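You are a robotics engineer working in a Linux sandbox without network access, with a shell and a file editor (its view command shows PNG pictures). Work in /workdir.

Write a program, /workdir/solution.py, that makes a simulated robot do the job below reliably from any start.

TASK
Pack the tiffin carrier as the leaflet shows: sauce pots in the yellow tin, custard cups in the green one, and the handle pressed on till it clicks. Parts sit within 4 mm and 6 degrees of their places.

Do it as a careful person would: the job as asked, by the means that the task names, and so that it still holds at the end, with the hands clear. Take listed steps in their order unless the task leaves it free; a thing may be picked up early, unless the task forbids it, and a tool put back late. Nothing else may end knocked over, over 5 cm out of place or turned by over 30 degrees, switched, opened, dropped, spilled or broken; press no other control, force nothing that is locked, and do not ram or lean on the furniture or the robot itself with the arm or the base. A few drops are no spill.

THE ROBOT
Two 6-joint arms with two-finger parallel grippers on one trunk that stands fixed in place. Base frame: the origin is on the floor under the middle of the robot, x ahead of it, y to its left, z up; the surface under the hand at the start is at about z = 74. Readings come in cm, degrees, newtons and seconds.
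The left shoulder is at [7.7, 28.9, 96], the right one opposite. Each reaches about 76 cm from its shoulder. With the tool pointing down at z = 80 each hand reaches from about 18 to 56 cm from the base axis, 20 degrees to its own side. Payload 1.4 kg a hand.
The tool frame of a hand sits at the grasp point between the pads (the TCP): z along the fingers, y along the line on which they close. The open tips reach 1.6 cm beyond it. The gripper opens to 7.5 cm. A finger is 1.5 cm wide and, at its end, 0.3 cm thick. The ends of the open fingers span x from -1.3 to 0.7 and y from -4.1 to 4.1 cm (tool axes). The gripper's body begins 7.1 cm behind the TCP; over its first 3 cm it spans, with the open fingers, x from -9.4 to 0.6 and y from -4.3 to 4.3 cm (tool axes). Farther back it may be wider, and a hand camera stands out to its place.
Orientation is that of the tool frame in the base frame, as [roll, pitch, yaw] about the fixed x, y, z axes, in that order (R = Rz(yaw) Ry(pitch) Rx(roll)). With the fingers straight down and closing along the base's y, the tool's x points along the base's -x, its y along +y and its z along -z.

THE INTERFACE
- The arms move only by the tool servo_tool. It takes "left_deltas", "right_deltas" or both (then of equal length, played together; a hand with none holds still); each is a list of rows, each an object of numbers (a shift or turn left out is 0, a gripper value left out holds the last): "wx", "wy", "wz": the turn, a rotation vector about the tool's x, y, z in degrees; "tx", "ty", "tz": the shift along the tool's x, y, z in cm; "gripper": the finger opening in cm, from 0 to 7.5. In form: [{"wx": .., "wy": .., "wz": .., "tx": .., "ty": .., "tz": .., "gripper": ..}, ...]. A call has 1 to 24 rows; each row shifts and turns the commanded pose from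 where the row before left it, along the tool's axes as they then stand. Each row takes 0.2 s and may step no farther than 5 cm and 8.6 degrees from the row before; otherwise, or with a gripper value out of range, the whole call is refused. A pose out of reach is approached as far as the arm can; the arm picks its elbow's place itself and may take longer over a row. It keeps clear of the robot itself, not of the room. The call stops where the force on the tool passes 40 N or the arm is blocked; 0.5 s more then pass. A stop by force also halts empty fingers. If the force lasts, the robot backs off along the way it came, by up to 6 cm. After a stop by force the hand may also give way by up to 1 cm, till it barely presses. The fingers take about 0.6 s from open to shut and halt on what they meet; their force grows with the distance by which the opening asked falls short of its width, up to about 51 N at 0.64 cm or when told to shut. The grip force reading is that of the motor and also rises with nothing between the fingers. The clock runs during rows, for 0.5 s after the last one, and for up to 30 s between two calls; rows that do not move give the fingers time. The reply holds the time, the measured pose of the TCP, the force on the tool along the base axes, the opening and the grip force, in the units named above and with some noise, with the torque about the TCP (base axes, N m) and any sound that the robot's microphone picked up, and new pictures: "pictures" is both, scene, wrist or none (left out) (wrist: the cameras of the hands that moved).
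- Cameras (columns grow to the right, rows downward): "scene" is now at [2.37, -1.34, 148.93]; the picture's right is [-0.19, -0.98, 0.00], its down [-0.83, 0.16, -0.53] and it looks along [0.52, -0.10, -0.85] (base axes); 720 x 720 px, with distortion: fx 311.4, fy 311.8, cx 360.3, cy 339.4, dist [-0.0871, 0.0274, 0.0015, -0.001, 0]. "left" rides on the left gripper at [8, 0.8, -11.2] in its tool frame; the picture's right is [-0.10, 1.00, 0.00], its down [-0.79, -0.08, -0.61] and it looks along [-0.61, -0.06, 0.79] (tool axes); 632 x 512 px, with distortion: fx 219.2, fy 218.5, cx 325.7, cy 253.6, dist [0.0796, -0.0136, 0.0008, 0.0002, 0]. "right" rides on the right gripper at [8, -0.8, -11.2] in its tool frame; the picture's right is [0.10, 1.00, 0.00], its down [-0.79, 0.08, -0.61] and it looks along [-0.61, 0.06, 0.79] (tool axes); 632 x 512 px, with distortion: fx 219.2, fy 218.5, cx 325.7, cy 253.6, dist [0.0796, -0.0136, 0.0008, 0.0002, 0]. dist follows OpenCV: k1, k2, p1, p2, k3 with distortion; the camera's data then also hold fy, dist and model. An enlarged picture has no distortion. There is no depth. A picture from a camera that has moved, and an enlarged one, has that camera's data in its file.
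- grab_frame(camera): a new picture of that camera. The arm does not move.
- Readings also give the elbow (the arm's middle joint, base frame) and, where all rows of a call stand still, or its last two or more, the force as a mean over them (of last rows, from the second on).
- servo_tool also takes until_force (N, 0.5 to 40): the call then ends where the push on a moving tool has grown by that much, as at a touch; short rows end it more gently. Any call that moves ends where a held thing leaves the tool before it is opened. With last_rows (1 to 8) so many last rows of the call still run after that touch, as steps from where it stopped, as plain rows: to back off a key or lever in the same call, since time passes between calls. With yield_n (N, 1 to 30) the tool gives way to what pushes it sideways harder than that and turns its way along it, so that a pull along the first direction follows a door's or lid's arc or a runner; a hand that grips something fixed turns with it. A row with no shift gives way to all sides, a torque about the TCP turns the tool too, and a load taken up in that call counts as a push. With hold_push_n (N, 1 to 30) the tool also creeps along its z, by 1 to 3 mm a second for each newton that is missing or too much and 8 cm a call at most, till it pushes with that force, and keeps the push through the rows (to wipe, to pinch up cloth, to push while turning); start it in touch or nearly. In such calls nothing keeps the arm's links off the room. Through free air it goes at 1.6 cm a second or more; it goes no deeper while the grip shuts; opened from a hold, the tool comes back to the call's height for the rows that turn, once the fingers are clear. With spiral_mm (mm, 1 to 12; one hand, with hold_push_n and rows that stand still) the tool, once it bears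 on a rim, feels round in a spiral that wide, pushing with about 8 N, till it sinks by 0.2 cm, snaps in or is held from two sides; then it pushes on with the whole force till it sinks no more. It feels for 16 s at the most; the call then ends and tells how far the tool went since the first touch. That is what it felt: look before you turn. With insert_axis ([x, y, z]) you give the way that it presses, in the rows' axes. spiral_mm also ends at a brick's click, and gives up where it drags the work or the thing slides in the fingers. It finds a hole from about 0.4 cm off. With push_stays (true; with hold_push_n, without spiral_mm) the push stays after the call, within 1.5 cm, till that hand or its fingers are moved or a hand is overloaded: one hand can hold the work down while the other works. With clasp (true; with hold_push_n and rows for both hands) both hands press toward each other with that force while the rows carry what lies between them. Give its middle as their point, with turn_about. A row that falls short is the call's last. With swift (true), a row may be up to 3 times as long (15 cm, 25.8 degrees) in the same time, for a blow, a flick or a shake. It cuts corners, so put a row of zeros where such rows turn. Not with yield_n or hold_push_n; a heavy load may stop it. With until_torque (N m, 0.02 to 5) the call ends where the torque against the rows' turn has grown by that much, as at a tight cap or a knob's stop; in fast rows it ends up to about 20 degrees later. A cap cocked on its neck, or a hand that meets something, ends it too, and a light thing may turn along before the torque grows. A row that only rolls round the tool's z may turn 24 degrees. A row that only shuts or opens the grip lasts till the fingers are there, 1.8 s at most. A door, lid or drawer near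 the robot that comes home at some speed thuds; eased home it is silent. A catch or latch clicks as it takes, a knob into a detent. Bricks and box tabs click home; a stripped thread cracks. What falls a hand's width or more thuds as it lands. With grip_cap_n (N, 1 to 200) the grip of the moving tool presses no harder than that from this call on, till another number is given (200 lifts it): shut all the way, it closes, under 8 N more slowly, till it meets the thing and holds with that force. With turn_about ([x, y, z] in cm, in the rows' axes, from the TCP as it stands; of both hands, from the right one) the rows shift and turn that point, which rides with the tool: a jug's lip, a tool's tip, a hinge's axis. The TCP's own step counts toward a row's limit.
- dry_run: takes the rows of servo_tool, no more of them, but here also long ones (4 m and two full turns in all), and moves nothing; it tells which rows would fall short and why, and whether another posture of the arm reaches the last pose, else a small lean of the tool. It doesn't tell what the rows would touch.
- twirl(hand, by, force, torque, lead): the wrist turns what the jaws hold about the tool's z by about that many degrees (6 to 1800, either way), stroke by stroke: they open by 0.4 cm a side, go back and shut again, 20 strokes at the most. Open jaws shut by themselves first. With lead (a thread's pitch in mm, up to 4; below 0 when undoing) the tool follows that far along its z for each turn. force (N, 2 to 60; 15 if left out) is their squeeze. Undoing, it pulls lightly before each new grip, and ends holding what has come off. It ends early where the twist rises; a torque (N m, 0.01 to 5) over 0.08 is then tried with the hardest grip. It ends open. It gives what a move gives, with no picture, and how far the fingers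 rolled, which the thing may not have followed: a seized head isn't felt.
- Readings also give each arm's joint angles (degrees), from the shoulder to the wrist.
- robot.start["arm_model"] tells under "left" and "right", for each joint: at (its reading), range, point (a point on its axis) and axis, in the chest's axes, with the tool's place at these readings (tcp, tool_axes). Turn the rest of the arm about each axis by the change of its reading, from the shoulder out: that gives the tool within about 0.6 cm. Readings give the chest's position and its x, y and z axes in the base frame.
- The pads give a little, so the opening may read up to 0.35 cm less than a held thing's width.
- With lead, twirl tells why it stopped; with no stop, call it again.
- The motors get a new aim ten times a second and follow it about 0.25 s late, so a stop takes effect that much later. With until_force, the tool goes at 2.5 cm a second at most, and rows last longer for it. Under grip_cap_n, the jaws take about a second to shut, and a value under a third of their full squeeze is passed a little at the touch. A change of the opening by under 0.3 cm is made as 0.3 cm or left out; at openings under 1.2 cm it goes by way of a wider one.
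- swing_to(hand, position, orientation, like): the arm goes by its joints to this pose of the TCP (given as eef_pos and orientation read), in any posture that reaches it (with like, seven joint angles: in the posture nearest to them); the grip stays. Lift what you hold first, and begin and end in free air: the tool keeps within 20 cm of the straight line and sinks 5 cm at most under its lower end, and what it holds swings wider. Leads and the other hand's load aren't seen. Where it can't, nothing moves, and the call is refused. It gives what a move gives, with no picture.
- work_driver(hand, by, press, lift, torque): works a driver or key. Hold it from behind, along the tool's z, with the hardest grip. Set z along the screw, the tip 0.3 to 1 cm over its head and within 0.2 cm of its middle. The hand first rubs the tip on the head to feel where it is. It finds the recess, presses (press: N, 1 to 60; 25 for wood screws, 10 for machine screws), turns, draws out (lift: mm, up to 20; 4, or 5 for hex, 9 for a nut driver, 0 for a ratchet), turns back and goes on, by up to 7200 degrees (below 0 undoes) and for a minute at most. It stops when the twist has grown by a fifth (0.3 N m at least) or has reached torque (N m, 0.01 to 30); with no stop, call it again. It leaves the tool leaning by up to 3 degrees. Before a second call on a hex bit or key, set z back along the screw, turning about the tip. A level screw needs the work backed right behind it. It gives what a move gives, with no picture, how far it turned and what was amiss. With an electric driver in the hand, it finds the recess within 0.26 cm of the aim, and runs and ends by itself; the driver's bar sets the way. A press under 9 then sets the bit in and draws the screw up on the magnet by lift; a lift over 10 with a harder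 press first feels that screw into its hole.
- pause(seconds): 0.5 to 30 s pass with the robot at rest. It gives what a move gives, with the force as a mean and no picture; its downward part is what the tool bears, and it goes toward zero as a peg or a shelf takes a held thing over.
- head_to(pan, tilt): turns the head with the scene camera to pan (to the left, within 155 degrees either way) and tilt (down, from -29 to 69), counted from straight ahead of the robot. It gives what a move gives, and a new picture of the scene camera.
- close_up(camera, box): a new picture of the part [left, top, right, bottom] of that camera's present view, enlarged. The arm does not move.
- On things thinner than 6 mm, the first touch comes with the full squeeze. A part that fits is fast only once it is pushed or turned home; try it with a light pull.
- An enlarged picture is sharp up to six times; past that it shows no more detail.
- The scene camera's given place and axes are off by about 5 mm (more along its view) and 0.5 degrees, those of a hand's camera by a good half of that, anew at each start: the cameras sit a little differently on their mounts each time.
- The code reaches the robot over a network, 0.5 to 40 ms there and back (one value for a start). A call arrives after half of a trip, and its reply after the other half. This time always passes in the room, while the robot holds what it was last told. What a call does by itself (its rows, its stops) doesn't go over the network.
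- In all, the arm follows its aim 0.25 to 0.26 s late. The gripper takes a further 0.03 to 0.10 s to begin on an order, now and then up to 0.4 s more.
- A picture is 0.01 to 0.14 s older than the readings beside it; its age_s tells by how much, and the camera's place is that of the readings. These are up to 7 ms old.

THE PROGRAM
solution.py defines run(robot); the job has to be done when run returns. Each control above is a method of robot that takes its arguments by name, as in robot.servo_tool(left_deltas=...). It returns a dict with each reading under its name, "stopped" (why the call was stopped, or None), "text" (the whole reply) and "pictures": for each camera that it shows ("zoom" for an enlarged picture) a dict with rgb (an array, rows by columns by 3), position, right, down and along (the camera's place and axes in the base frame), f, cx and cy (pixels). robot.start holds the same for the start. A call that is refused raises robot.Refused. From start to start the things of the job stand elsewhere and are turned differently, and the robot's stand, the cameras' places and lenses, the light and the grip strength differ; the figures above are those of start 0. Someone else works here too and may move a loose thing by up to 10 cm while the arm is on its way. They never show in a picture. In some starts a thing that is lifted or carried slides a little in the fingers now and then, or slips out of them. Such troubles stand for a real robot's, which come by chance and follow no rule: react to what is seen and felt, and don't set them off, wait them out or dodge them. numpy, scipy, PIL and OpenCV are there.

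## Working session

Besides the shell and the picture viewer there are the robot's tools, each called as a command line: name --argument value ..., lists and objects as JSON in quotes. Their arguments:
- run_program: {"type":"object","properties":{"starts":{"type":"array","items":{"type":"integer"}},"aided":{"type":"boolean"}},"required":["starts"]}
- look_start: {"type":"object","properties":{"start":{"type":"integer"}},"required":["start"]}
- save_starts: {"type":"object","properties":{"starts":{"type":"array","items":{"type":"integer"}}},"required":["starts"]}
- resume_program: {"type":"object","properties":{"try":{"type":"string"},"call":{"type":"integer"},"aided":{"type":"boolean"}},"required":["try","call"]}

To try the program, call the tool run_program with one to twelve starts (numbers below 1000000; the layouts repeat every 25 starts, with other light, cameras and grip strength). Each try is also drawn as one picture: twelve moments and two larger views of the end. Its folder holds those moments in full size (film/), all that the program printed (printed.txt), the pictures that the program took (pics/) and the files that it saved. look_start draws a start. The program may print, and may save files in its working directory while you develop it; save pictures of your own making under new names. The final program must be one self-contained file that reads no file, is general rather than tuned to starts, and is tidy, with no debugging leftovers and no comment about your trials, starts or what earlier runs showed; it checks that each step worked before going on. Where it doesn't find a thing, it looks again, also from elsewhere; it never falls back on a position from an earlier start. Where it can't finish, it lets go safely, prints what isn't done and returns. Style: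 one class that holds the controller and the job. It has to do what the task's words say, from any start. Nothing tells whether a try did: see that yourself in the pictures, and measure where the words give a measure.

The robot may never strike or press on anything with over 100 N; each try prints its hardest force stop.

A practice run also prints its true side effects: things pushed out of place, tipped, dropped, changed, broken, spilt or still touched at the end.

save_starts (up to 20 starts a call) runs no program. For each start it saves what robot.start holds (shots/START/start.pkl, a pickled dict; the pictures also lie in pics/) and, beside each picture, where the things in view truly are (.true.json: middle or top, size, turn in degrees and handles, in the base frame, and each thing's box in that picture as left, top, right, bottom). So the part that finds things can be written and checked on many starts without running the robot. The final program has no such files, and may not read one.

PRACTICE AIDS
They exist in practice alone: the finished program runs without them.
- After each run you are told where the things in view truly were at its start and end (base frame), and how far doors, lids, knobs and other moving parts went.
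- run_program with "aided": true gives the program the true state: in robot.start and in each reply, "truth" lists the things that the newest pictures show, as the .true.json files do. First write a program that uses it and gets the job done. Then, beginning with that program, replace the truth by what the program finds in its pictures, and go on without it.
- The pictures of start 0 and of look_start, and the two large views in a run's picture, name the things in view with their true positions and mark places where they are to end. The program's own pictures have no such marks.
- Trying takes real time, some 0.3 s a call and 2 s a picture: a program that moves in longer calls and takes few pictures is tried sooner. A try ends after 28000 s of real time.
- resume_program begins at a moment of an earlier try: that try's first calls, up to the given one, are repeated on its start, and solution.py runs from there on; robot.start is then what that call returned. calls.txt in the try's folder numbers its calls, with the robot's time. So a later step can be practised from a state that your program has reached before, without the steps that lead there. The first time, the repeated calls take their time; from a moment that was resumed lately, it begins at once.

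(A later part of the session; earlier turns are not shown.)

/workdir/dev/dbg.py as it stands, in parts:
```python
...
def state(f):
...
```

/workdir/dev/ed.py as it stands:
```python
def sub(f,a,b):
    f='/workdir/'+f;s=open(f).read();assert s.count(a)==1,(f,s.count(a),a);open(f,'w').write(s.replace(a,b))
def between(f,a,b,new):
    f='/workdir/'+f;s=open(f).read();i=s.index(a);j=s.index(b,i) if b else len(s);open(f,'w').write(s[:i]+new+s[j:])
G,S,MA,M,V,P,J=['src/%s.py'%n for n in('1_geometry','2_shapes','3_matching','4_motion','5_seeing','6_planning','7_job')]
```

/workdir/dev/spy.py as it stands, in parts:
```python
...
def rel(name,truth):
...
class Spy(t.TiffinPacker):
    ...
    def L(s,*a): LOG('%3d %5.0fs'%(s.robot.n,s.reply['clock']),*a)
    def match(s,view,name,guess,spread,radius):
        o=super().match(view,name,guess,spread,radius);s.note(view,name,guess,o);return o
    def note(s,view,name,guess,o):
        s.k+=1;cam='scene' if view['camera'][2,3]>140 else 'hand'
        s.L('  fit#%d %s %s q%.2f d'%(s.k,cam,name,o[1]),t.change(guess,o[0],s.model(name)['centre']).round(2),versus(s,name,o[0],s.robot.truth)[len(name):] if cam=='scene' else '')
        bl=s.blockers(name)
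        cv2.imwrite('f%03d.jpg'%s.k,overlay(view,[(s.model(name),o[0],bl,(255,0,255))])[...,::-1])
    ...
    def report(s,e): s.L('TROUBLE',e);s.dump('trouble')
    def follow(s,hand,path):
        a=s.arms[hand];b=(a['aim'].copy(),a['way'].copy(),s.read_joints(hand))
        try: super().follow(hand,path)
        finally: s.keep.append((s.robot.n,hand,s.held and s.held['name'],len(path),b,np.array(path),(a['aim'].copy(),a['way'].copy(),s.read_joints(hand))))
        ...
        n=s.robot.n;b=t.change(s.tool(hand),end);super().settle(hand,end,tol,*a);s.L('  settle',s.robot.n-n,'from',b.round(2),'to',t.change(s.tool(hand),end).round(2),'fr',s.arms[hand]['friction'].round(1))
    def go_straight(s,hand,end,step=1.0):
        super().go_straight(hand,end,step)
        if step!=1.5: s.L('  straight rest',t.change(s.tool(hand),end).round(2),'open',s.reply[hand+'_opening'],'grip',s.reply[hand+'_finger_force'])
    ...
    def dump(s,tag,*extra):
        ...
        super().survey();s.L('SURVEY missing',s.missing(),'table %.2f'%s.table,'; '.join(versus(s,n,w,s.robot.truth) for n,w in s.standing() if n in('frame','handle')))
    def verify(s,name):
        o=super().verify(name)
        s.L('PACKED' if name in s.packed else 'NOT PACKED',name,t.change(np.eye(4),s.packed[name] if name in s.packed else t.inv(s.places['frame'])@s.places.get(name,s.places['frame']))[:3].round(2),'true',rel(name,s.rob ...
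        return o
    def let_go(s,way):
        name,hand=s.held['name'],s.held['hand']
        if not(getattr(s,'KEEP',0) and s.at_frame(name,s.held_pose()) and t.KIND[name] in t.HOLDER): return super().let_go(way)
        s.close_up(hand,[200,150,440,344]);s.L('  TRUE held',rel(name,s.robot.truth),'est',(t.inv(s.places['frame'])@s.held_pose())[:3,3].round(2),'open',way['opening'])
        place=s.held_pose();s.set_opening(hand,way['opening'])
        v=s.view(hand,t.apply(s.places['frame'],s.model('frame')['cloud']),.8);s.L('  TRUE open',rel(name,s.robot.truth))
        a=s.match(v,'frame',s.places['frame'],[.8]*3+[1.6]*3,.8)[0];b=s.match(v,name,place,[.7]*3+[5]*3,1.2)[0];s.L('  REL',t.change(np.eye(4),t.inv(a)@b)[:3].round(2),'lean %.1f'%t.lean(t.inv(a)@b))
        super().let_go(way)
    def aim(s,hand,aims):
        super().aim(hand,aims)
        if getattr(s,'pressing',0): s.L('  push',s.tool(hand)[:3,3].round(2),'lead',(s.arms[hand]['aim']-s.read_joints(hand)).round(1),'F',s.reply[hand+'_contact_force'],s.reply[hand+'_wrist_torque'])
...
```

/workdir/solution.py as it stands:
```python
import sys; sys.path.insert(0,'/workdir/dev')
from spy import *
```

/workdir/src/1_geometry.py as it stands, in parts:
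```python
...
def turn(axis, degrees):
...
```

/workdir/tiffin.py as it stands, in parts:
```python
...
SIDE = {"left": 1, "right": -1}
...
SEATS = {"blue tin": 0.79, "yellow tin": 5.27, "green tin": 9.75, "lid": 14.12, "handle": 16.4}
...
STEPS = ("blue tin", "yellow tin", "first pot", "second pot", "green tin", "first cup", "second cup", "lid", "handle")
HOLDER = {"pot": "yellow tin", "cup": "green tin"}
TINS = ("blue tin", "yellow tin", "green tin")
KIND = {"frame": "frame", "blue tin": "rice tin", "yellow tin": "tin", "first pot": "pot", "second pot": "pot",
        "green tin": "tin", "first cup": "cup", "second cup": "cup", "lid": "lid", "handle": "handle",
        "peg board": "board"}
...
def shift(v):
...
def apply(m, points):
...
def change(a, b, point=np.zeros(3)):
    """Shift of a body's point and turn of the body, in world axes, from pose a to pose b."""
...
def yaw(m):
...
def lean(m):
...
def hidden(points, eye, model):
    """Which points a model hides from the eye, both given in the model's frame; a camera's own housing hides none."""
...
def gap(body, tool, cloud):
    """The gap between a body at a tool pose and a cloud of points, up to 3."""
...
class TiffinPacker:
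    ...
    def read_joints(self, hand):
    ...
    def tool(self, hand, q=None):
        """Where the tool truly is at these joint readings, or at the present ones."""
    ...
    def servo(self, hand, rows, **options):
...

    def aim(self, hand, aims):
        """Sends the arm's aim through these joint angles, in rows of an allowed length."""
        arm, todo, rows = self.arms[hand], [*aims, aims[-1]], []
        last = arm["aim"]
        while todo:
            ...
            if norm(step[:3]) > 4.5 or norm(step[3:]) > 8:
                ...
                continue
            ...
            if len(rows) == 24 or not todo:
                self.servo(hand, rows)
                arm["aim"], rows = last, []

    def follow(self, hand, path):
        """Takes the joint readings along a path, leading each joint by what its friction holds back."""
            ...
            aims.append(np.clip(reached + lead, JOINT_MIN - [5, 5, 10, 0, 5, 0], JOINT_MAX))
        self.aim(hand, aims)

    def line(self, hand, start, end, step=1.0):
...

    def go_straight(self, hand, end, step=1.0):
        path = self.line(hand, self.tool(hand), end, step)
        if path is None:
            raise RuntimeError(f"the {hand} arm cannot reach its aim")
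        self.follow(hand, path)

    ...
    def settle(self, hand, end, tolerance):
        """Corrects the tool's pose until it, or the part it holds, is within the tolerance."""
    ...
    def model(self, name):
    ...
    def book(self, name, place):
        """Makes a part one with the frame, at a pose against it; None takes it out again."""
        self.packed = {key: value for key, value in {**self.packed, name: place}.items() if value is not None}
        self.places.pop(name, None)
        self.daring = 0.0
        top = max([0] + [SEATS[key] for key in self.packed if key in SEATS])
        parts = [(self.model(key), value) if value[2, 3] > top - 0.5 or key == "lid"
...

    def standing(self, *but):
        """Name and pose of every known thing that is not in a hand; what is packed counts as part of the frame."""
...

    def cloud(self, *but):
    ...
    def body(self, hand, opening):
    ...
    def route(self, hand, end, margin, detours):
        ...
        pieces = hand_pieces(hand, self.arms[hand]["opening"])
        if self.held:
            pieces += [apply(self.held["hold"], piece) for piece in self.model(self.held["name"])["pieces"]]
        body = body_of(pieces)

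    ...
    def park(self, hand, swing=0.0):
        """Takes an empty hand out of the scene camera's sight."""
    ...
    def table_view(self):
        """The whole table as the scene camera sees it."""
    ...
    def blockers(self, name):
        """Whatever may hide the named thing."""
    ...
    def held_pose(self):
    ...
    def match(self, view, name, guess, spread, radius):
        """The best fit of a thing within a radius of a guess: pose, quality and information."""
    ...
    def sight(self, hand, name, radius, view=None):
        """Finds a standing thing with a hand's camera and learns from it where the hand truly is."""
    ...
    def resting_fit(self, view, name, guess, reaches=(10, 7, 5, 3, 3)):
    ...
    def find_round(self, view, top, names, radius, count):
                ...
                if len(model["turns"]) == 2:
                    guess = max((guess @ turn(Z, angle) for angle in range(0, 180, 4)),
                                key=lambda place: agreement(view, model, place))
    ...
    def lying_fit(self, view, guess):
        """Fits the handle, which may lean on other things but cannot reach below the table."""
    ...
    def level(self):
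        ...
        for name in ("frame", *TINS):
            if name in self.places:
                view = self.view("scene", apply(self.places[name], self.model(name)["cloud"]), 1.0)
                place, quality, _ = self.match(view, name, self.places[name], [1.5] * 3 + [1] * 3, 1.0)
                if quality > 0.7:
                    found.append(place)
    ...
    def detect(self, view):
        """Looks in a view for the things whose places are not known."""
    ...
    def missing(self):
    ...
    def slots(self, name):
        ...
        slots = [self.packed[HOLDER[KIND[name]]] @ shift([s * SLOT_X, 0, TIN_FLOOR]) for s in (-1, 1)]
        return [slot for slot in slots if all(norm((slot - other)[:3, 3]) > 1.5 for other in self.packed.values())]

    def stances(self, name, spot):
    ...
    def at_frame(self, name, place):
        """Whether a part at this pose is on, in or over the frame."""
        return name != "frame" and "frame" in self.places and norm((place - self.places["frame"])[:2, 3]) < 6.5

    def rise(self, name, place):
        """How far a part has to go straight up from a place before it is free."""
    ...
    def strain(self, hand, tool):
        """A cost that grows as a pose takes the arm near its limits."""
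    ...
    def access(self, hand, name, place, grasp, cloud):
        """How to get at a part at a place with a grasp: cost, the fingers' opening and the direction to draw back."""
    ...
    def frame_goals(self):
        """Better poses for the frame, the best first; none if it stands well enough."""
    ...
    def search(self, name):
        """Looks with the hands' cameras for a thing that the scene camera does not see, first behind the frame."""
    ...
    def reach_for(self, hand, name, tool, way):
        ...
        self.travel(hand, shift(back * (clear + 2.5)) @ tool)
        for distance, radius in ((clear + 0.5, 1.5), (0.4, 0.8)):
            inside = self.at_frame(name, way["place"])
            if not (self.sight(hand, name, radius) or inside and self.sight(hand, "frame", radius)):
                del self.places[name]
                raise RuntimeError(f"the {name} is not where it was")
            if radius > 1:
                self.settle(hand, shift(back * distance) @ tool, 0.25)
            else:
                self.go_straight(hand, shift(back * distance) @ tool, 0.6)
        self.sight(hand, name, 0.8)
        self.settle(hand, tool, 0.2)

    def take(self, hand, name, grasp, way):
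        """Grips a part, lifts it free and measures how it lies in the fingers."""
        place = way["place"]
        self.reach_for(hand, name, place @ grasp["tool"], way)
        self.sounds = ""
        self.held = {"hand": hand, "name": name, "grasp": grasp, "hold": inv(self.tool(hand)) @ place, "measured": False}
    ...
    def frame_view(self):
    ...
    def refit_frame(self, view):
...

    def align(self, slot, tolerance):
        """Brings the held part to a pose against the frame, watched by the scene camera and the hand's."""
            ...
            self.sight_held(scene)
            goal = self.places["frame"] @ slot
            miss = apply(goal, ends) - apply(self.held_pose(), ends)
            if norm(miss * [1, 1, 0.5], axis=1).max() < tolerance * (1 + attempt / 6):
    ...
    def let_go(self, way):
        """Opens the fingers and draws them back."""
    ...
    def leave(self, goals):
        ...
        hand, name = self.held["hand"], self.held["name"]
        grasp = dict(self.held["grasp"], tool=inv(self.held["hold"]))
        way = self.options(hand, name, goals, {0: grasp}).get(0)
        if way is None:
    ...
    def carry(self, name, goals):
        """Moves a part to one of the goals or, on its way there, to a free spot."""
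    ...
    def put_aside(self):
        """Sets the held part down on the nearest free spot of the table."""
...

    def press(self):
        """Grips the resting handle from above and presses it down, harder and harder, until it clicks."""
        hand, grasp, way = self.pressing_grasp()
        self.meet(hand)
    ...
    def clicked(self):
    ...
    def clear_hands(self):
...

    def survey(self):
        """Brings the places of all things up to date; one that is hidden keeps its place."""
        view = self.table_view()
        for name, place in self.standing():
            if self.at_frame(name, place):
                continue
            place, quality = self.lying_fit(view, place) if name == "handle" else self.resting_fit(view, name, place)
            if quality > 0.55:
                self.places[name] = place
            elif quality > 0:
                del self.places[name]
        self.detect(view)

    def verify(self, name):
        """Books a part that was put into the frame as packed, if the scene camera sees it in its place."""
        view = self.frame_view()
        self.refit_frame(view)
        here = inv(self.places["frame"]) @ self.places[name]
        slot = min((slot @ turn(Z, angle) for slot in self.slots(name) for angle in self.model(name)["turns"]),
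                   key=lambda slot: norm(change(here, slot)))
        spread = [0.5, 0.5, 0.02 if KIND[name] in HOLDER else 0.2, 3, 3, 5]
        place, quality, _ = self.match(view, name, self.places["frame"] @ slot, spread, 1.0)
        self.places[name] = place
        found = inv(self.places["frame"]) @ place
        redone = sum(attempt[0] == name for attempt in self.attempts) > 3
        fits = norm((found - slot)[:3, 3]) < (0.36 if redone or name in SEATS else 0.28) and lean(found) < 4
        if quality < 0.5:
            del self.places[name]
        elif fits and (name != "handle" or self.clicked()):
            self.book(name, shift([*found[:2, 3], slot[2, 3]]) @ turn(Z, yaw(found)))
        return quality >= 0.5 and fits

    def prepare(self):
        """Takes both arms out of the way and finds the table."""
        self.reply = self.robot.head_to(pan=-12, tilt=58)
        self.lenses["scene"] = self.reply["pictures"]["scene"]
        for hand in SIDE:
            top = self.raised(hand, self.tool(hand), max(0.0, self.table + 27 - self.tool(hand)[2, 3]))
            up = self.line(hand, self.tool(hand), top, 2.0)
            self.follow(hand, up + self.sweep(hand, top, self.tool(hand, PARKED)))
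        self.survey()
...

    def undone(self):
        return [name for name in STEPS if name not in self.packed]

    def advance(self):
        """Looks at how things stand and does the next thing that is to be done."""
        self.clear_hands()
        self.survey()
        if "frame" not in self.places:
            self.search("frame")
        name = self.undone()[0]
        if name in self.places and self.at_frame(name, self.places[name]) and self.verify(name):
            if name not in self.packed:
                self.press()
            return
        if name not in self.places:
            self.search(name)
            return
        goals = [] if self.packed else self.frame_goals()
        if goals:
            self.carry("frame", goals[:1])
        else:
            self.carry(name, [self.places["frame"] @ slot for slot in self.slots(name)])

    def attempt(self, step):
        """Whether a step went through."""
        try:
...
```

```bash
cd /workdir; cat > /tmp/e.py <<'E'
import sys;sys.path.insert(0,'/workdir/dev')
from ed import *
sub(P,'norm((place - self.places["frame"])[:2, 3]) < 6.5','norm((place - self.places["frame"])[:2, 3]) < 5.0')
sub(M,'''        self.places.pop(name, None)
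        self.daring = 0.0
''','''        self.places.pop(name, None)
''')
sub(M,'''    def standing(self, *but):''','''    def unbook(self, name):
        """Makes a packed part a thing of its own again."""
        place = self.places["frame"] @ self.packed[name]
        self.book(name, None)
        self.places[name] = place

    def standing(self, *but):''')
sub(M,'def aim(self, hand, aims):','def aim(self, hand, aims, **options):')
sub(M,'''                self.servo(hand, rows)
''','''                self.servo(hand, rows, **options)
''')
sub(M,'def follow(self, hand, path):','def follow(self, hand, path, **options):')
sub(M,'        self.aim(hand, aims)\n','        self.aim(hand, aims, **options)\n')
sub(M,'def go_straight(self, hand, end, step=1.0):','def go_straight(self, hand, end, step=1.0, **options):')
sub(M,'''cannot reach its aim")
        self.follow(hand, path)''','''cannot reach its aim")
        self.follow(hand, path, **options)''')
sub(V,'for angle in range(0, 180, 4)),','for angle in range(0, 360 if self.packed else 180, 4)),')
sub(J,'''            if name in self.places:
                return
        raise RuntimeError(f"the {name} is nowhere''','''            if name in self.places:
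                self.park(hand)
                return
        raise RuntimeError(f"the {name} is nowhere''')
between(J,'        for distance, radius in ((clear + 0.5, 1.5)','    def take(','''        inside = self.at_frame(name, way["place"])
        for distance, radius in ((clear + 0.5, 1.5), (0.4, 0.8)):
            if not (self.sight(hand, name, radius) or inside and self.sight(hand, "frame", radius)):
                if not inside:
                    del self.places[name]
                raise RuntimeError(f"the {name} is not where it was")
            if radius > 1:
                self.settle(hand, shift(back * distance) @ tool, 0.25)
            else:
                self.go_straight(hand, shift(back * distance) @ tool, 0.6)
        self.sight(hand, name, 0.8)
        self.settle(hand, tool, 0.2)
        if norm(change(self.tool(hand), tool)[:3]) > 0.7:
            raise RuntimeError(f"the fingers do not come to rest around the {name}")

''')
sub(J,'''    def align(self, slot, tolerance):''','''    def actual_grasp(self):
        return dict(self.held["grasp"], tool=inv(self.held["hold"]))

    def align(self, slot, tolerance):''')
sub(J,'''            miss = apply(goal, ends)''','''            if self.access(hand, name, goal, self.actual_grasp(), self.cloud())["cost"] == math.inf:
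                raise RuntimeError(f"the {name} has slid too far in the fingers")
            miss = apply(goal, ends)''')
sub(J,'''        grasp = dict(self.held["grasp"], tool=inv(self.held["hold"]))
        way =''','''        grasp = self.actual_grasp()
        way =''')
sub(J,'''            goal = self.places["frame"] @ slot
        else:''','''            goal, self.daring = self.places["frame"] @ slot, 0.0
        else:''')
sub(J,'''    def press(self):
        """Grips the resting handle from above and presses it down, harder and harder, until it clicks."""
''','''    def set_down(self):
        """The last resort for a held part: lowers it until it touches what is under it, and lets go."""
        hand, grasp = self.held["hand"], self.held["grasp"]
        height = apply(self.held_pose(), self.model(self.held["name"])["cloud"])[:, 2].min() - self.table
        with contextlib.suppress(RuntimeError):
            self.go_straight(hand, shift(-height * Z) @ self.tool(hand), 0.5, until_force=12)
        if self.held:
            self.let_go({"opening": grasp["width"] + 2 * grasp["play"], "back": Z})

    def press(self):
        """Grips the resting handle from above and presses it down, harder and harder, until it clicks."""
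        self.unbook("handle")
''')
sub(J,'''        if self.held:
            self.put_aside()
        for hand in SIDE:''','''        for way_down in (self.put_aside, self.put_aside, self.set_down):
            if self.held:
                self.attempt(way_down)
        for hand in SIDE:''')
between(J,'    def survey(self):','    def prepare(self):','''    def survey(self):
        """Brings the places of all things up to date; one that shows nowhere else is taken to be hidden."""
        for name, place in self.standing():
            if self.at_frame(name, place):
                self.book(name, inv(self.places["frame"]) @ place)
        view, hidden_places = self.table_view(), {}
        for name, place in self.standing():
            found, quality = self.lying_fit(view, place) if name == "handle" else self.resting_fit(view, name, place)
            if quality > 0.55:
                self.places[name] = found
                continue
            del self.places[name]
            if name != "frame" or quality > 0.3:
                hidden_places[name] = place
        self.detect(view)
        self.places = {**hidden_places, **self.places}

    def find_in_frame(self, view, name):
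        """Looks for a part in and around the places where it belongs; returns how far it lies from the nearest."""
        frame, slots = self.places["frame"], self.slots(name)
        for spread, radius in (([0.5, 0.5, 0.04, 3, 3, 5], 1.0), ([1.5] * 3 + [12] * 3, 2.5)):
            place, quality, _ = max((self.match(view, name, frame @ slot, spread, radius) for slot in slots),
                                    key=lambda found: found[1])
            if quality > 0.5 + 0.04 * radius and self.at_frame(name, place):
                self.book(name, inv(frame) @ place)
                return min(norm((self.packed[name] - slot)[:3, 3]) for slot in slots)
        return None

    def verify(self, view, name):
        """Measures how a part sits in the frame; one that sits badly no longer counts as packed."""
        self.unbook(name)
        self.refit_frame(view)
        offset = self.find_in_frame(view, name)
        if offset is None:
            del self.places[name]
            raise RuntimeError(f"the {name} is not in the carrier")
        tries = [attempt[0] for attempt in self.attempts]
        strict = name not in SEATS and tries[-1] == name and tries.count(name) <= 3
        fits = offset < (0.28 if strict else 0.36) and lean(self.packed[name]) < (2 if name in (*TINS, "lid") else 4)
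        if not fits and not (name == "handle" and self.clicked()):
            self.unbook(name)

    def inspect(self):
        """Checks the uppermost parts in the frame, and whether a lost part has fallen into it."""
        view = self.frame_view()
        for name in self.undone()[:1]:
            if name in self.missing() and any(attempt[0] == name for attempt in self.attempts):
                self.find_in_frame(view, name)
        top = STEPS[max([-1] + [STEPS.index(name) for name in self.packed])]
        for name in [name for name in self.packed if name == top or KIND[name] == KIND[top] in HOLDER]:
            self.verify(view, name)

''')
between(J,'    def undone(self):','    def attempt(self, step):','''    def undone(self):
        steps = [name for name in STEPS if name not in self.packed]
        return steps or ([] if self.clicked() else ["the handle's click"])

    def advance(self):
        """Looks at how things stand and does the next thing that is to be done."""
        self.clear_hands()
        self.survey()
        if "frame" not in self.places:
            self.search("frame")
        self.inspect()
        if "handle" in self.packed:
            if not self.clicked():
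                self.press()
            return
        name = self.undone()[0]
        if name not in self.places:
            self.search(name)
        goals = [] if self.packed or self.at_frame(name, self.places[name]) else self.frame_goals()
        if goals:
            self.carry("frame", goals[:1])
        else:
            self.carry(name, [self.places["frame"] @ slot for slot in self.slots(name)])

''')
E
python3 /tmp/e.py && ./build.sh; sed -n '/def book/,/def unbook/p' tiffin.py; cat build.sh; cat solution.py
```

```text
    def book(self, name, place):
        """Makes a part one with the frame, at a pose against it; None takes it out again."""
        self.packed = {key: value for key, value in {**self.packed, name: place}.items() if value is not None}
        self.places.pop(name, None)
        top = max([0] + [SEATS[key] for key in self.packed if key in SEATS])
        parts = [(self.model(key), value) if value[2, 3] > top - 0.5 or key == "lid"
                 else (self.shapes["covered tin"], value)
                 for key, value in self.packed.items() if key in SEATS or value[2, 3] > top]
        self.shapes["frame"] = assembly([(frame_shape(), np.eye(4))] + parts)

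    def unbook(self, name):
#!/bin/sh
cd /workdir; cat src/[0-9]*.py > tiffin.py
import sys; sys.path.insert(0,'/workdir/dev')
from spy import *
```

```bash
cd /workdir; cat > /tmp/e.py <<'E'
import sys;sys.path.insert(0,'/workdir/dev')
from ed import *
sub(P,'''        return [slot for slot in slots if all(norm((slot - other)[:3, 3]) > 1.5 for other in self.packed.values())]
''','''        others = [*self.packed.values(), *(inv(self.places["frame"]) @ place for _, place in self.standing(name))]
        return [slot for slot in slots if all(norm((slot - other)[:3, 3]) > 1.5 for other in others)]
''')
between(J,'    def find_in_frame(','    def inspect(','''    def find_in_frame(self, view, name):
        """Looks for a part in and around the places where it belongs, and books it as it lies; returns its slot."""
        frame, slots = self.places["frame"], self.slots(name)
        for spread, radius, enough in (([0.5, 0.5, 0.04, 3, 3, 5], 1.0, 0.53), ([1.5] * 3 + [12] * 3, 2.5, 0.6)):
            place, quality, _ = max((self.match(view, name, frame @ slot, spread, radius) for slot in slots),
                                    key=lambda found: found[1])
            if quality > enough and self.at_frame(name, place):
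                self.book(name, inv(frame) @ place)
                return min(slots, key=lambda slot: norm((self.packed[name] - slot)[:3, 3]))
        return None

    def verify(self, view, name):
        """Measures how a part sits in the frame; one that sits badly no longer counts as packed."""
        self.unbook(name)
        self.refit_frame(view)
        slot = self.find_in_frame(view, name)
        if slot is None:
            del self.places[name]
            raise RuntimeError(f"the {name} is not in the carrier")
        found, tries = self.packed[name], [attempt[0] for attempt in self.attempts]
        offset = change(slot, found, self.model(name)["centre"])[:3]
        strict = name not in SEATS and tries[-1] == name and tries.count(name) <= 3
        fits = norm(offset) < (0.28 if strict else 0.36) and lean(found) < (2 if name in (*TINS, "lid") else 4)
        if fits or name == "handle" and self.clicked():
            self.book(name, shift(slot[:3, 3] + offset * [1, 1, 0]) @ turn(Z, yaw(found)))
        else:
            self.unbook(name)

''')
between('dev/spy.py','    def verify(s,name):','    def let_go(','''    def find_in_frame(s,view,name):
        o=super().find_in_frame(view,name);s.lean=None if o is None else t.lean(s.packed[name]);return o
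    def verify(s,view,name):
        super().verify(view,name)
        s.L('PACKED' if name in s.packed else 'NOT PACKED',name,t.change(np.eye(4),s.packed[name] if name in s.packed else t.inv(s.places['frame'])@s.places.get(name,s.places['frame']))[:3].round(2),'lean %.1f'%s.lean,'true',rel(name,s.robot.truth))
''')
between('dev/spy.py','    def let_go(','    def aim(','')
sub('dev/spy.py','def aim(s,hand,aims):\n        super().aim(hand,aims)','def aim(s,hand,aims,**o):\n        super().aim(hand,aims,**o)')
sub('dev/spy.py','def follow(s,hand,path):','def follow(s,hand,path,**o):')
sub('dev/spy.py','super().follow(hand,path)','super().follow(hand,path,**o)')
sub('dev/spy.py','''def go_straight(s,hand,end,step=1.0):
        super().go_straight(hand,end,step)''','''def go_straight(s,hand,end,step=1.0,**o):
        super().go_straight(hand,end,step,**o)''')
sub('dev/spy.py','s.note(view,name,guess,o);return o','''s.note(view,name,guess,o)
        if o[1]<.62 or name=='handle' or name=='frame' and s.k%3==0:
            import gzip;lite=lambda m:{k:v for k,v in m.items() if k in('solids','bowls','centre','size')}
            pickle.dump((dict(image=cv2.imencode('.png',view['image'].round().astype(np.uint8))[1],**{k:view[k] for k in('camera','f','cx','cy')}),name,s.model(name),guess,spread,radius,[(lite(m),p) for m,p in s.blockers(name)],o),gzip.open('m%03d.pkz'%s.k,'wb',1))
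        return o''')
E
python3 /tmp/e.py && ./build.sh; python3 -c "import solution"; cat > sm <<'E'
#!/bin/sh
# sm RUNNUMBER : summary of troubles
for d in runs/$1_start*; do echo "== $d $(grep -c ' PLAN' $d/log.txt) plans $(tail -1 $d/log.txt | cut -c1-11) $(tail -2 $d/printed.txt | head -1)"; grep "NOT PACKED\|TROUBLE\|heard\|SEARCH\|Trace\|Error" $d/log.txt | cut -c1-150 | head -${2:-14}; done
E
df -h /workdir | tail -1; du -sh runs
```

```text
/dev/vda        252G  4.9G   77G   6% /
3.4G	runs
```

run_program --starts '[6,9,10,11,12,4]' --aided true

```text
start 6: the program ran to its end; ended at 1073 s after 829 calls; force stops 0; side effects: none; picture: runs/026_start6/film.png
truly, at the start (base frame, cm): carrier frame middle [42.2, -13.6, 82.8], turned -8.0 degrees; blue tin middle [41.0, 1.5, 76.5], turned 0.0 degrees; yellow tin middle [46.6, 20.4, 76.5], turned 82.0 degrees; green tin middle [37.4, -38.0, 76.5], turned -45.0 degrees; sauce pot middle [35.2, 19.9, 75.4], turned -103.0 degrees; sauce pot middle [54.9, -0.1, 75.4], turned 14.0 degrees; custard cup middle [65.5, -54.3, 75.3], turned -115.0 degrees; custard cup middle [60.4, -28.2, 75.3], turned -12.0 degrees; cream lid middle [61.8, -14.3, 75.6], turned 127.0 degrees; carrier handle middle [42.9, -60.8, 74.9], turned -154.0 degrees; peg board middle [57.0, -46.0, 75.1], turned -90.0 degrees
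truly, at the end (base frame, cm): carrier frame middle [45.7, -13.8, 82.8], turned -70.0 degrees; blue tin middle [45.8, -13.8, 77.3], turned 110.0 degrees; yellow tin middle [45.9, -13.9, 81.8], turned -70.0 degrees; green tin middle [45.8, -13.8, 86.3], turned -69.0 degrees; sauce pot middle [45.0, -11.3, 81.4], turned 142.0 degrees; sauce pot middle [46.8, -16.4, 81.4], turned 63.0 degrees; custard cup middle [46.8, -16.3, 85.8], turned -5.0 degrees; cream lid middle [45.8, -13.7, 89.7], turned 132.0 degrees; carrier handle middle [45.7, -13.8, 93.2], turned 110.0 degrees
The tiffin carrier is packed.
packed 9

start 9: the program ran to its end; ended at 799 s after 618 calls; force stops 0; side effects: none; picture: runs/026_start9/film.png
truly, at the start (base frame, cm): carrier frame middle [41.7, -13.7, 82.8], turned 150.0 degrees; blue tin middle [33.4, 7.6, 76.5], turned -9.0 degrees; yellow tin middle [50.6, 6.0, 76.5], turned -93.0 degrees; green tin middle [33.1, -34.5, 76.5], turned 83.0 degrees; sauce pot middle [33.2, 22.4, 75.4], turned 123.0 degrees; sauce pot middle [43.1, 19.4, 75.4], turned 161.0 degrees; custard cup middle [35.9, -61.9, 75.3], turned -74.0 degrees; custard cup middle [27.1, -48.1, 75.3], turned 168.0 degrees; cream lid middle [47.4, -32.9, 75.6], turned -80.0 degrees; carrier handle middle [63.2, -41.1, 75.3], turned -80.0 degrees; peg board middle [54.1, -48.1, 75.1], turned -90.0 degrees
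truly, at the end (base frame, cm): carrier frame middle [44.3, -12.7, 82.8], turned 114.0 degrees; blue tin middle [44.4, -12.8, 77.3], turned 114.0 degrees; yellow tin middle [44.3, -12.8, 81.8], turned -65.0 degrees; green tin middle [44.4, -12.7, 86.3], turned 115.0 degrees; sauce pot middle [45.5, -15.3, 81.4], turned 132.0 degrees; sauce pot middle [43.1, -10.5, 81.4], turned -10.0 degrees; cream lid middle [44.5, -12.8, 89.7], turned -72.0 degrees; carrier handle middle [44.3, -12.7, 93.2], turned 114.0 degrees
The tiffin carrier is packed.
packed 9

start 10: the program ran to its end; ended at 1069 s after 797 calls; force stops 0; side effects: none; picture: runs/026_start10/film.png
truly, at the start (base frame, cm): carrier frame middle [38.3, 0.5, 82.8], turned 1.0 degrees; blue tin middle [32.8, 24.9, 76.5], turned 15.0 degrees; yellow tin middle [53.6, 37.2, 76.5], turned 76.0 degrees; green tin middle [33.3, -27.0, 76.5], turned 178.0 degrees; sauce pot middle [29.1, 10.6, 75.4], turned 179.0 degrees; sauce pot middle [52.3, 0.5, 75.4], turned 172.0 degrees; custard cup middle [39.8, -10.0, 75.3], turned 97.0 degrees; custard cup middle [28.1, -52.0, 75.3], turned 151.0 degrees; cream lid middle [48.8, -42.0, 75.6], turned -77.0 degrees; carrier handle middle [56.5, -22.1, 75.8], turned 36.0 degrees; peg board middle [52.8, -26.3, 75.1], turned -117.0 degrees
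truly, at the end (base frame, cm): carrier frame middle [36.4, 0.3, 82.8], turned -40.0 degrees; blue tin middle [36.4, 0.2, 77.3], turned -40.0 degrees; yellow tin middle [36.5, 0.3, 81.8], turned -41.0 degrees; green tin middle [36.5, 0.4, 86.3], turned 140.0 degrees; sauce pot middle [38.4, -1.3, 81.4], turned -117.0 degrees; sauce pot middle [34.6, 2.1, 81.4], turned -33.0 degrees; custard cup middle [34.5, 2.1, 85.8], turned -110.0 degrees; cream lid middle [36.7, 0.4, 89.7], turned -13.0 degrees; carrier handle middle [36.4, 0.3, 93.2], turned 140.0 degrees
The tiffin carrier is packed.
packed 9

start 11: the program ran to its end; ended at 652 s after 553 calls; force stops 0; side effects: none; picture: runs/026_start11/film.png
truly, at the start (base frame, cm): carrier frame middle [36.8, 1.3, 82.8], turned -10.0 degrees; blue tin middle [36.9, 23.7, 76.5], turned 4.0 degrees; yellow tin middle [55.2, 15.2, 76.5], turned 67.0 degrees; green tin middle [33.2, -19.3, 76.5], turned -101.0 degrees; sauce pot middle [25.9, 39.7, 75.4], turned -177.0 degrees; sauce pot middle [41.8, 41.7, 75.4], turned 26.0 degrees; custard cup middle [29.2, -43.0, 75.3], turned -82.0 degrees; custard cup middle [48.7, -41.2, 75.3], turned 42.0 degrees; cream lid middle [57.4, -18.7, 75.6], turned 134.0 degrees; carrier handle middle [56.3, -3.0, 74.9], turned 4.0 degrees; peg board middle [52.0, -31.0, 75.1], turned -90.0 degrees
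truly, at the end (base frame, cm): carrier frame middle [35.9, -0.1, 82.8], turned -45.0 degrees; blue tin middle [36.0, -0.1, 77.3], turned -45.0 degrees; yellow tin middle [35.9, 0.0, 81.8], turned 135.0 degrees; green tin middle [35.9, -0.1, 86.3], turned -45.0 degrees; sauce pot middle [34.0, 1.8, 81.4], turned 78.0 degrees; sauce pot middle [37.7, -1.9, 81.4], turned -33.0 degrees; custard cup middle [37.8, -2.0, 85.8], turned -124.0 degrees; cream lid middle [36.0, -0.2, 89.7], turned 164.0 degrees; carrier handle middle [35.9, -0.1, 93.2], turned 135.0 degrees
The tiffin carrier is packed.
packed 9

start 12: the program ran to its end; ended at 720 s after 598 calls; force stops 0; side effects: none; picture: runs/026_start12/film.png
truly, at the start (base frame, cm): carrier frame middle [44.8, -3.4, 82.8], turned -158.0 degrees; blue tin middle [37.7, 31.6, 76.5], turned -72.0 degrees; yellow tin middle [36.6, 13.8, 76.5], turned 179.0 degrees; green tin middle [44.2, -41.5, 76.5], turned -91.0 degrees; sauce pot middle [56.5, 14.6, 75.4], turned -168.0 degrees; sauce pot middle [64.2, 34.1, 75.4], turned 143.0 degrees; custard cup middle [51.9, -18.7, 75.3], turned -154.0 degrees; custard cup middle [35.5, -21.0, 75.3], turned -153.0 degrees; cream lid middle [63.1, -17.5, 75.6], turned 174.0 degrees; carrier handle middle [63.2, -42.1, 75.9], turned -142.0 degrees; peg board middle [61.2, -35.5, 75.1], turned -125.0 degrees
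truly, at the end (base frame, cm): carrier frame middle [41.9, -5.8, 82.8], turned 124.0 degrees; blue tin middle [41.9, -5.9, 77.3], turned -57.0 degrees; yellow tin middle [41.9, -5.9, 81.8], turned -57.0 degrees; green tin middle [42.0, -5.9, 86.3], turned -57.0 degrees; sauce pot middle [40.4, -3.7, 81.4], turned 62.0 degrees; sauce pot middle [43.4, -8.1, 81.4], turned 148.0 degrees; custard cup middle [43.6, -8.1, 85.8], turned 60.0 degrees; cream lid middle [42.1, -5.9, 89.7], turned -168.0 degrees; carrier handle middle [41.9, -5.8, 93.2], turned 124.0 degrees
The tiffin carrier is packed.
packed 9

start 4: the program ran to its end; ended at 1123 s after 829 calls; force stops 0; side effects: none; picture: runs/026_start4/film.png
truly, at the start (base frame, cm): carrier frame middle [46.9, -10.3, 82.8], turned -89.0 degrees; blue tin middle [37.0, 9.6, 76.5], turned 168.0 degrees; yellow tin middle [31.2, -10.1, 76.5], turned 78.0 degrees; green tin middle [39.0, -29.0, 76.5], turned -90.0 degrees; sauce pot middle [54.9, 8.6, 75.4], turned -6.0 degrees; sauce pot middle [51.4, 20.6, 75.4], turned -91.0 degrees; custard cup middle [33.6, -42.6, 75.3], turned 132.0 degrees; custard cup middle [35.3, -50.8, 75.3], turned -77.0 degrees; cream lid middle [62.8, -10.5, 75.6], turned -23.0 degrees; carrier handle middle [61.2, -37.5, 75.7], turned -45.0 degrees; peg board middle [60.8, -43.3, 75.1], turned -114.0 degrees
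truly, at the end (base frame, cm): carrier frame middle [45.7, -10.2, 82.8], turned -63.0 degrees; blue tin middle [45.7, -10.2, 77.3], turned 118.0 degrees; yellow tin middle [45.7, -10.2, 81.8], turned 118.0 degrees; green tin middle [45.7, -10.1, 86.3], turned -63.0 degrees; sauce pot middle [46.9, -12.6, 81.4], turned -67.0 degrees; custard cup middle [47.0, -12.6, 85.8], turned 23.0 degrees; custard cup middle [44.5, -7.8, 85.8], turned 93.0 degrees; cream lid middle [47.8, 6.5, 75.6], turned -38.0 degrees; carrier handle middle [61.2, -37.5, 75.7], turned -45.0 degrees
Not done: lid, handle
packed 7
```

```bash
cd /workdir; ./sm 026 16
```

```text
== runs/026_start10 23 plans 797  1068s  The tiffin carrier is packed.
101   123s TROUBLE the yellow tin has slid too far in the fingers
130   165s TROUBLE the yellow tin has slid too far in the fingers
158   207s TROUBLE the yellow tin has slid too far in the fingers
161   214s TROUBLE the left arm was stopped: stopped in row 24 (left hand): the held thing left the tool; the commanded pose is now the measured one
182   243s TROUBLE the yellow tin has slid too far in the fingers
198   272s TROUBLE the yellow tin is not where it was
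218   302s TROUBLE the yellow tin has slid too far in the fingers
246   343s TROUBLE the yellow tin has slid too far in the fingers
274   385s TROUBLE the yellow tin has slid too far in the fingers
408   576s TROUBLE the left arm was stopped: row 2 (row 2: the arm would meet the robot's body; short by 0.7 cm and 1.0 degrees)
414   588s NOT PACKED first pot [-2.33  0.03  5.99] lean 2.6 true [([2.34, 0.01, 7.4], 0)]
547   756s TROUBLE the first cup has slid too far in the fingers
576   799s TROUBLE the first cup has slid too far in the fingers
   TEXT heard: snap
== runs/026_start11 13 plans 553   652s  The tiffin carrier is packed.
 45    63s TROUBLE the blue tin is not where it was
   TEXT heard: snap
== runs/026_start12 14 plans 598   720s  The tiffin carrier is packed.
265   324s TROUBLE the second pot does not lie in the fingers as it should
   TEXT heard: snap
== runs/026_start4 23 plans 829  1123s  Not done: lid, handle
297   353s TROUBLE the first cup has slid too far in the fingers
333   401s TROUBLE the first cup has slid too far in the fingers
363   452s TROUBLE the first cup has slid too far in the fingers
391   495s TROUBLE the first cup has slid too far in the fingers
420   546s TROUBLE the first cup has slid too far in the fingers
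449   596s TROUBLE the first cup has slid too far in the fingers
493   661s TROUBLE the frame is not where it was
507   686s NOT PACKED green tin [ 0.36 -0.04  9.75] lean 0.0 true [([-0.09, 0.05, 12.3], 0)]
561   754s TROUBLE the first cup has slid too far in the fingers
636   858s TROUBLE the second cup has slid too far in the fingers
677   913s TROUBLE the frame is not where it was
706   962s TROUBLE the second cup has slid too far in the fingers
734  1001s TROUBLE the second cup has slid too far in the fingers
818  1099s TROUBLE the frame is not where it was
== runs/026_start6 24 plans 829  1073s  The tiffin carrier is packed.
 56    78s TROUBLE the blue tin has slid too far in the fingers
 88   130s TROUBLE the blue tin has slid too far in the fingers
118   176s TROUBLE the blue tin has slid too far in the fingers
150   226s TROUBLE the blue tin has slid too far in the fingers
500   666s TROUBLE the second cup has slid too far in the fingers
   TEXT heard: thud
671   864s TROUBLE the handle is not in the carrier
698   905s TROUBLE the handle is not where it was
714   928s TROUBLE the handle lies too askew in the fingers to be put in its place
   TEXT heard: snap
== runs/026_start9 15 plans 618   799s  The tiffin carrier is packed.
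 57    79s TROUBLE the blue tin has slid too far in the fingers
237   306s SEARCH second pot
450   598s TROUBLE the lid has slid too far in the fingers
476   642s TROUBLE the right arm was stopped: row 19 (row 19: joint 4 at its end (1 is at the shoulder); short by 0.5 cm and 0.0 degrees)
   TEXT heard: snap
```

```bash
cd /workdir; cat > dev/w2.py <<'E'
from dbg import *
from tiffin import *
import glob,re
for d in sorted(glob.glob(sys.argv[1])):
  for l in open(d+'/log.txt'):
    if 'slid too far' not in l: continue
    n=int(l.split()[0]);p,_=state(d+'/s%03d_trouble.pkz'%n);hand,name=p.held['hand'],p.held['name'];g=p.actual_grasp();hp=p.held_pose()
    slot=min(p.slots(name),key=lambda s:norm((p.places['frame']@s-hp)[:2,3]));F=p.places['frame']
    slot=min((slot@turn(Z,a) for a in p.model(name)['turns']),key=lambda s:norm(change(F@s,hp)[3:]))
    z=(inv(F)@hp)[2,3]-slot[2,3];goal=F@shift(Z*z)@slot;tool=goal@g['tool'];rise=p.rise(name,goal)
    print(d[-7:],n,name,'above %.1f rise %.1f'%(z,rise),'hold',change(p.held['grasp']['tool'],g['tool']).round(1),'strain',[round(p.strain(hand,shift(Z*k)@tool),1) for k in(-.5,0,rise)],'gap %.2f'%gap(p.body(hand,g['width']+g['play']),tool,p.cloud()),p.read_joints(hand).round(0))
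E
python3 dev/w2.py 'runs/026*'
```

```text
start10 101 yellow tin above 13.7 rise 1.5 hold [ 0.  -0.1 -0.1 -0.5  0.2  0.2] strain [np.float64(0.3), np.float64(0.4), np.float64(0.9)] gap 3.00 [ 44.  31.  67.  77.  75. -85.]
start10 130 yellow tin above 13.7 rise 1.5 hold [ 0.   0.1  0.6 -0.9  0.1  0.2] strain [np.float64(0.4), np.float64(0.5), np.float64(1.3)] gap 3.00 [ 49.  33.  62.  81.  83. -81.]
start10 158 yellow tin above 13.8 rise 1.5 hold [ 0.  -0.1 -0.1 -0.   0.   0.2] strain [np.float64(0.3), np.float64(0.4), np.float64(1.0)] gap 3.00 [ 51.  35.  63.  80.  90. -78.]
start10 182 yellow tin above 13.5 rise 1.5 hold [ 0.   0.1  0.1  0.2 -0.1  0.2] strain [np.float64(0.5), np.float64(0.6), np.float64(1.1)] gap 3.00 [ 40.  33.  64.  80.  65. -88.]
start10 218 yellow tin above 13.5 rise 1.5 hold [ 0.   0.  -0.2  0.1 -0.   0.2] strain [np.float64(0.3), np.float64(0.3), np.float64(0.7)] gap 3.00 [ 48.  34.  64.  79.  82. -81.]
start10 246 yellow tin above 13.6 rise 1.5 hold [ 0.  -0.  -0.1 -0.1 -0.   0.2] strain [np.float64(0.3), np.float64(0.3), np.float64(0.9)] gap 3.00 [ 51.  35.  63.  80.  90. -78.]
start10 274 yellow tin above 13.3 rise 1.5 hold [ 0.   0.1 -0.1 -0.9 -0.1  0.3] strain [np.float64(0.7), np.float64(0.8), np.float64(1.4)] gap 3.00 [ 37.  34.  66.  80.  56. -93.]
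start10 547 first cup above 5.6 rise 1.5 hold [-0.  -0.  -0.3 -0.5 -0.2  0. ] strain [np.float64(0.3), np.float64(0.4), np.float64(0.8)] gap 2.27 [40. 40. 65. 78. 83. 78.]
start10 576 first cup above 5.2 rise 1.5 hold [ 0.  -0.  -0.1 -0.1 -0.  -0. ] strain [np.float64(0.2), np.float64(0.3), np.float64(0.6)] gap 2.08 [40. 40. 65. 78. 82. 78.]
_start4 297 first cup above 5.5 rise 1.5 hold [-0.2 -0.  -0.2  0.3  0.2  0.3] strain [np.float64(0.3), np.float64(0.3), np.float64(0.5)] gap 2.20 [ 31.  41.  64.  76.  97. -85.]
_start4 333 first cup above 5.8 rise 1.5 hold [-0.1 -0.  -0.1  0.3 -0.5 -0.1] strain [np.float64(0.3), np.float64(0.3), np.float64(0.5)] gap 2.47 [22. 41. 62. 77. 81. 85.]
_start4 363 first cup above 5.5 rise 1.5 hold [-0.1 -0.  -0.1  0.4  0.5  0.1] strain [np.float64(0.3), np.float64(0.3), np.float64(0.6)] gap 2.26 [ 32.  41.  62.  77.  97. -85.]
_start4 391 first cup above 5.2 rise 1.5 hold [-0.1 -0.  -0.2 -0.7  0.5  0. ] strain [np.float64(0.3), np.float64(0.3), np.float64(0.6)] gap 1.95 [24. 41. 61. 77. 88. 87.]
_start4 420 first cup above 5.5 rise 1.5 hold [ 0.  -0.  -0.3  0.  -1.7  0.6] strain [np.float64(0.3), np.float64(0.3), np.float64(0.4)] gap 2.17 [ 32.  41.  63.  76.  97. -85.]
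_start4 449 first cup above 5.3 rise 1.5 hold [-0.2 -0.   0.   0.3  0.4  0.5] strain [np.float64(0.3), np.float64(0.3), np.float64(0.4)] gap 2.28 [24. 40. 63. 76. 89. 87.]
_start4 561 first cup above 5.0 rise 1.5 hold [-0.1 -0.  -0.1 -0.3  0.1 -0.2] strain [np.float64(0.3), np.float64(0.3), np.float64(0.7)] gap 1.63 [27. 41. 61. 78. 97. 91.]
_start4 636 second cup above 5.5 rise 1.5 hold [-0.1 -0.   0.1 -0.1 -0.  -0.3] strain [np.float64(0.3), np.float64(0.3), np.float64(0.5)] gap 2.49 [21. 40. 64. 77. 81. 84.]
_start4 706 second cup above 5.5 rise 1.5 hold [-0.  -0.  -0.2  0.2  0.3  0.2] strain [np.float64(0.3), np.float64(0.3), np.float64(0.4)] gap 2.25 [21. 40. 65. 75. 81. 84.]
_start4 734 second cup above 5.3 rise 1.5 hold [ 0.1 -0.   0.1 -0.2  0.8 -0.5] strain [np.float64(0.3), np.float64(0.3), np.float64(0.5)] gap 2.30 [24. 39. 64. 76. 89. 88.]
_start6 56 blue tin above 18.7 rise 1.5 hold [-0.  -0.1  0.1  0.3 -0.1  1.3] strain [np.float64(0.9), np.float64(1.0), np.float64(1.5)] gap 3.00 [ 12.  21.  79.  80.  52. -96.]
_start6 88 blue tin above 18.4 rise 1.5 hold [-0.   0.1  0.  -0.1  0.4 -2.2] strain [np.float64(1.2), np.float64(1.5), inf] gap 3.00 [ 34.  22.  78.  82. 127.  97.]
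_start6 118 blue tin above 18.0 rise 1.5 hold [-0.4  0.   0.2  1.   0.3 -4.7] strain [np.float64(1.5), np.float64(1.8), inf] gap 3.00 [ 34.  22.  78.  81. 127.  96.]
_start6 150 blue tin above 18.7 rise 1.5 hold [-0.  -0.1 -0.2 -0.   0.1  1.9] strain [np.float64(0.9), np.float64(0.9), np.float64(1.4)] gap 3.00 [ 11.  21.  79.  80.  52. -97.]
_start6 500 second cup above 6.1 rise 1.5 hold [ 0.2  0.   0.2  0.3 -0.7  0.5] strain [np.float64(1.2), np.float64(1.3), np.float64(2.0)] gap 2.31 [ 31.  37.  69.  78. 134. 100.]
_start9 57 blue tin above 18.8 rise 1.5 hold [-0.  -0.1 -0.1 -0.2 -0.1  0.5] strain [np.float64(1.3), np.float64(1.6), inf] gap 3.00 [ 12.  21.  80.  83.  50. -96.]
_start9 450 lid above 4.9 rise 1.5 hold [-0.1 -0.  -0.3 -0.1  0.5  0.2] strain [np.float64(0.0), np.float64(0.0), np.float64(0.6)] gap 3.00 [24. 37. 59. 77. 89. -1.]
```

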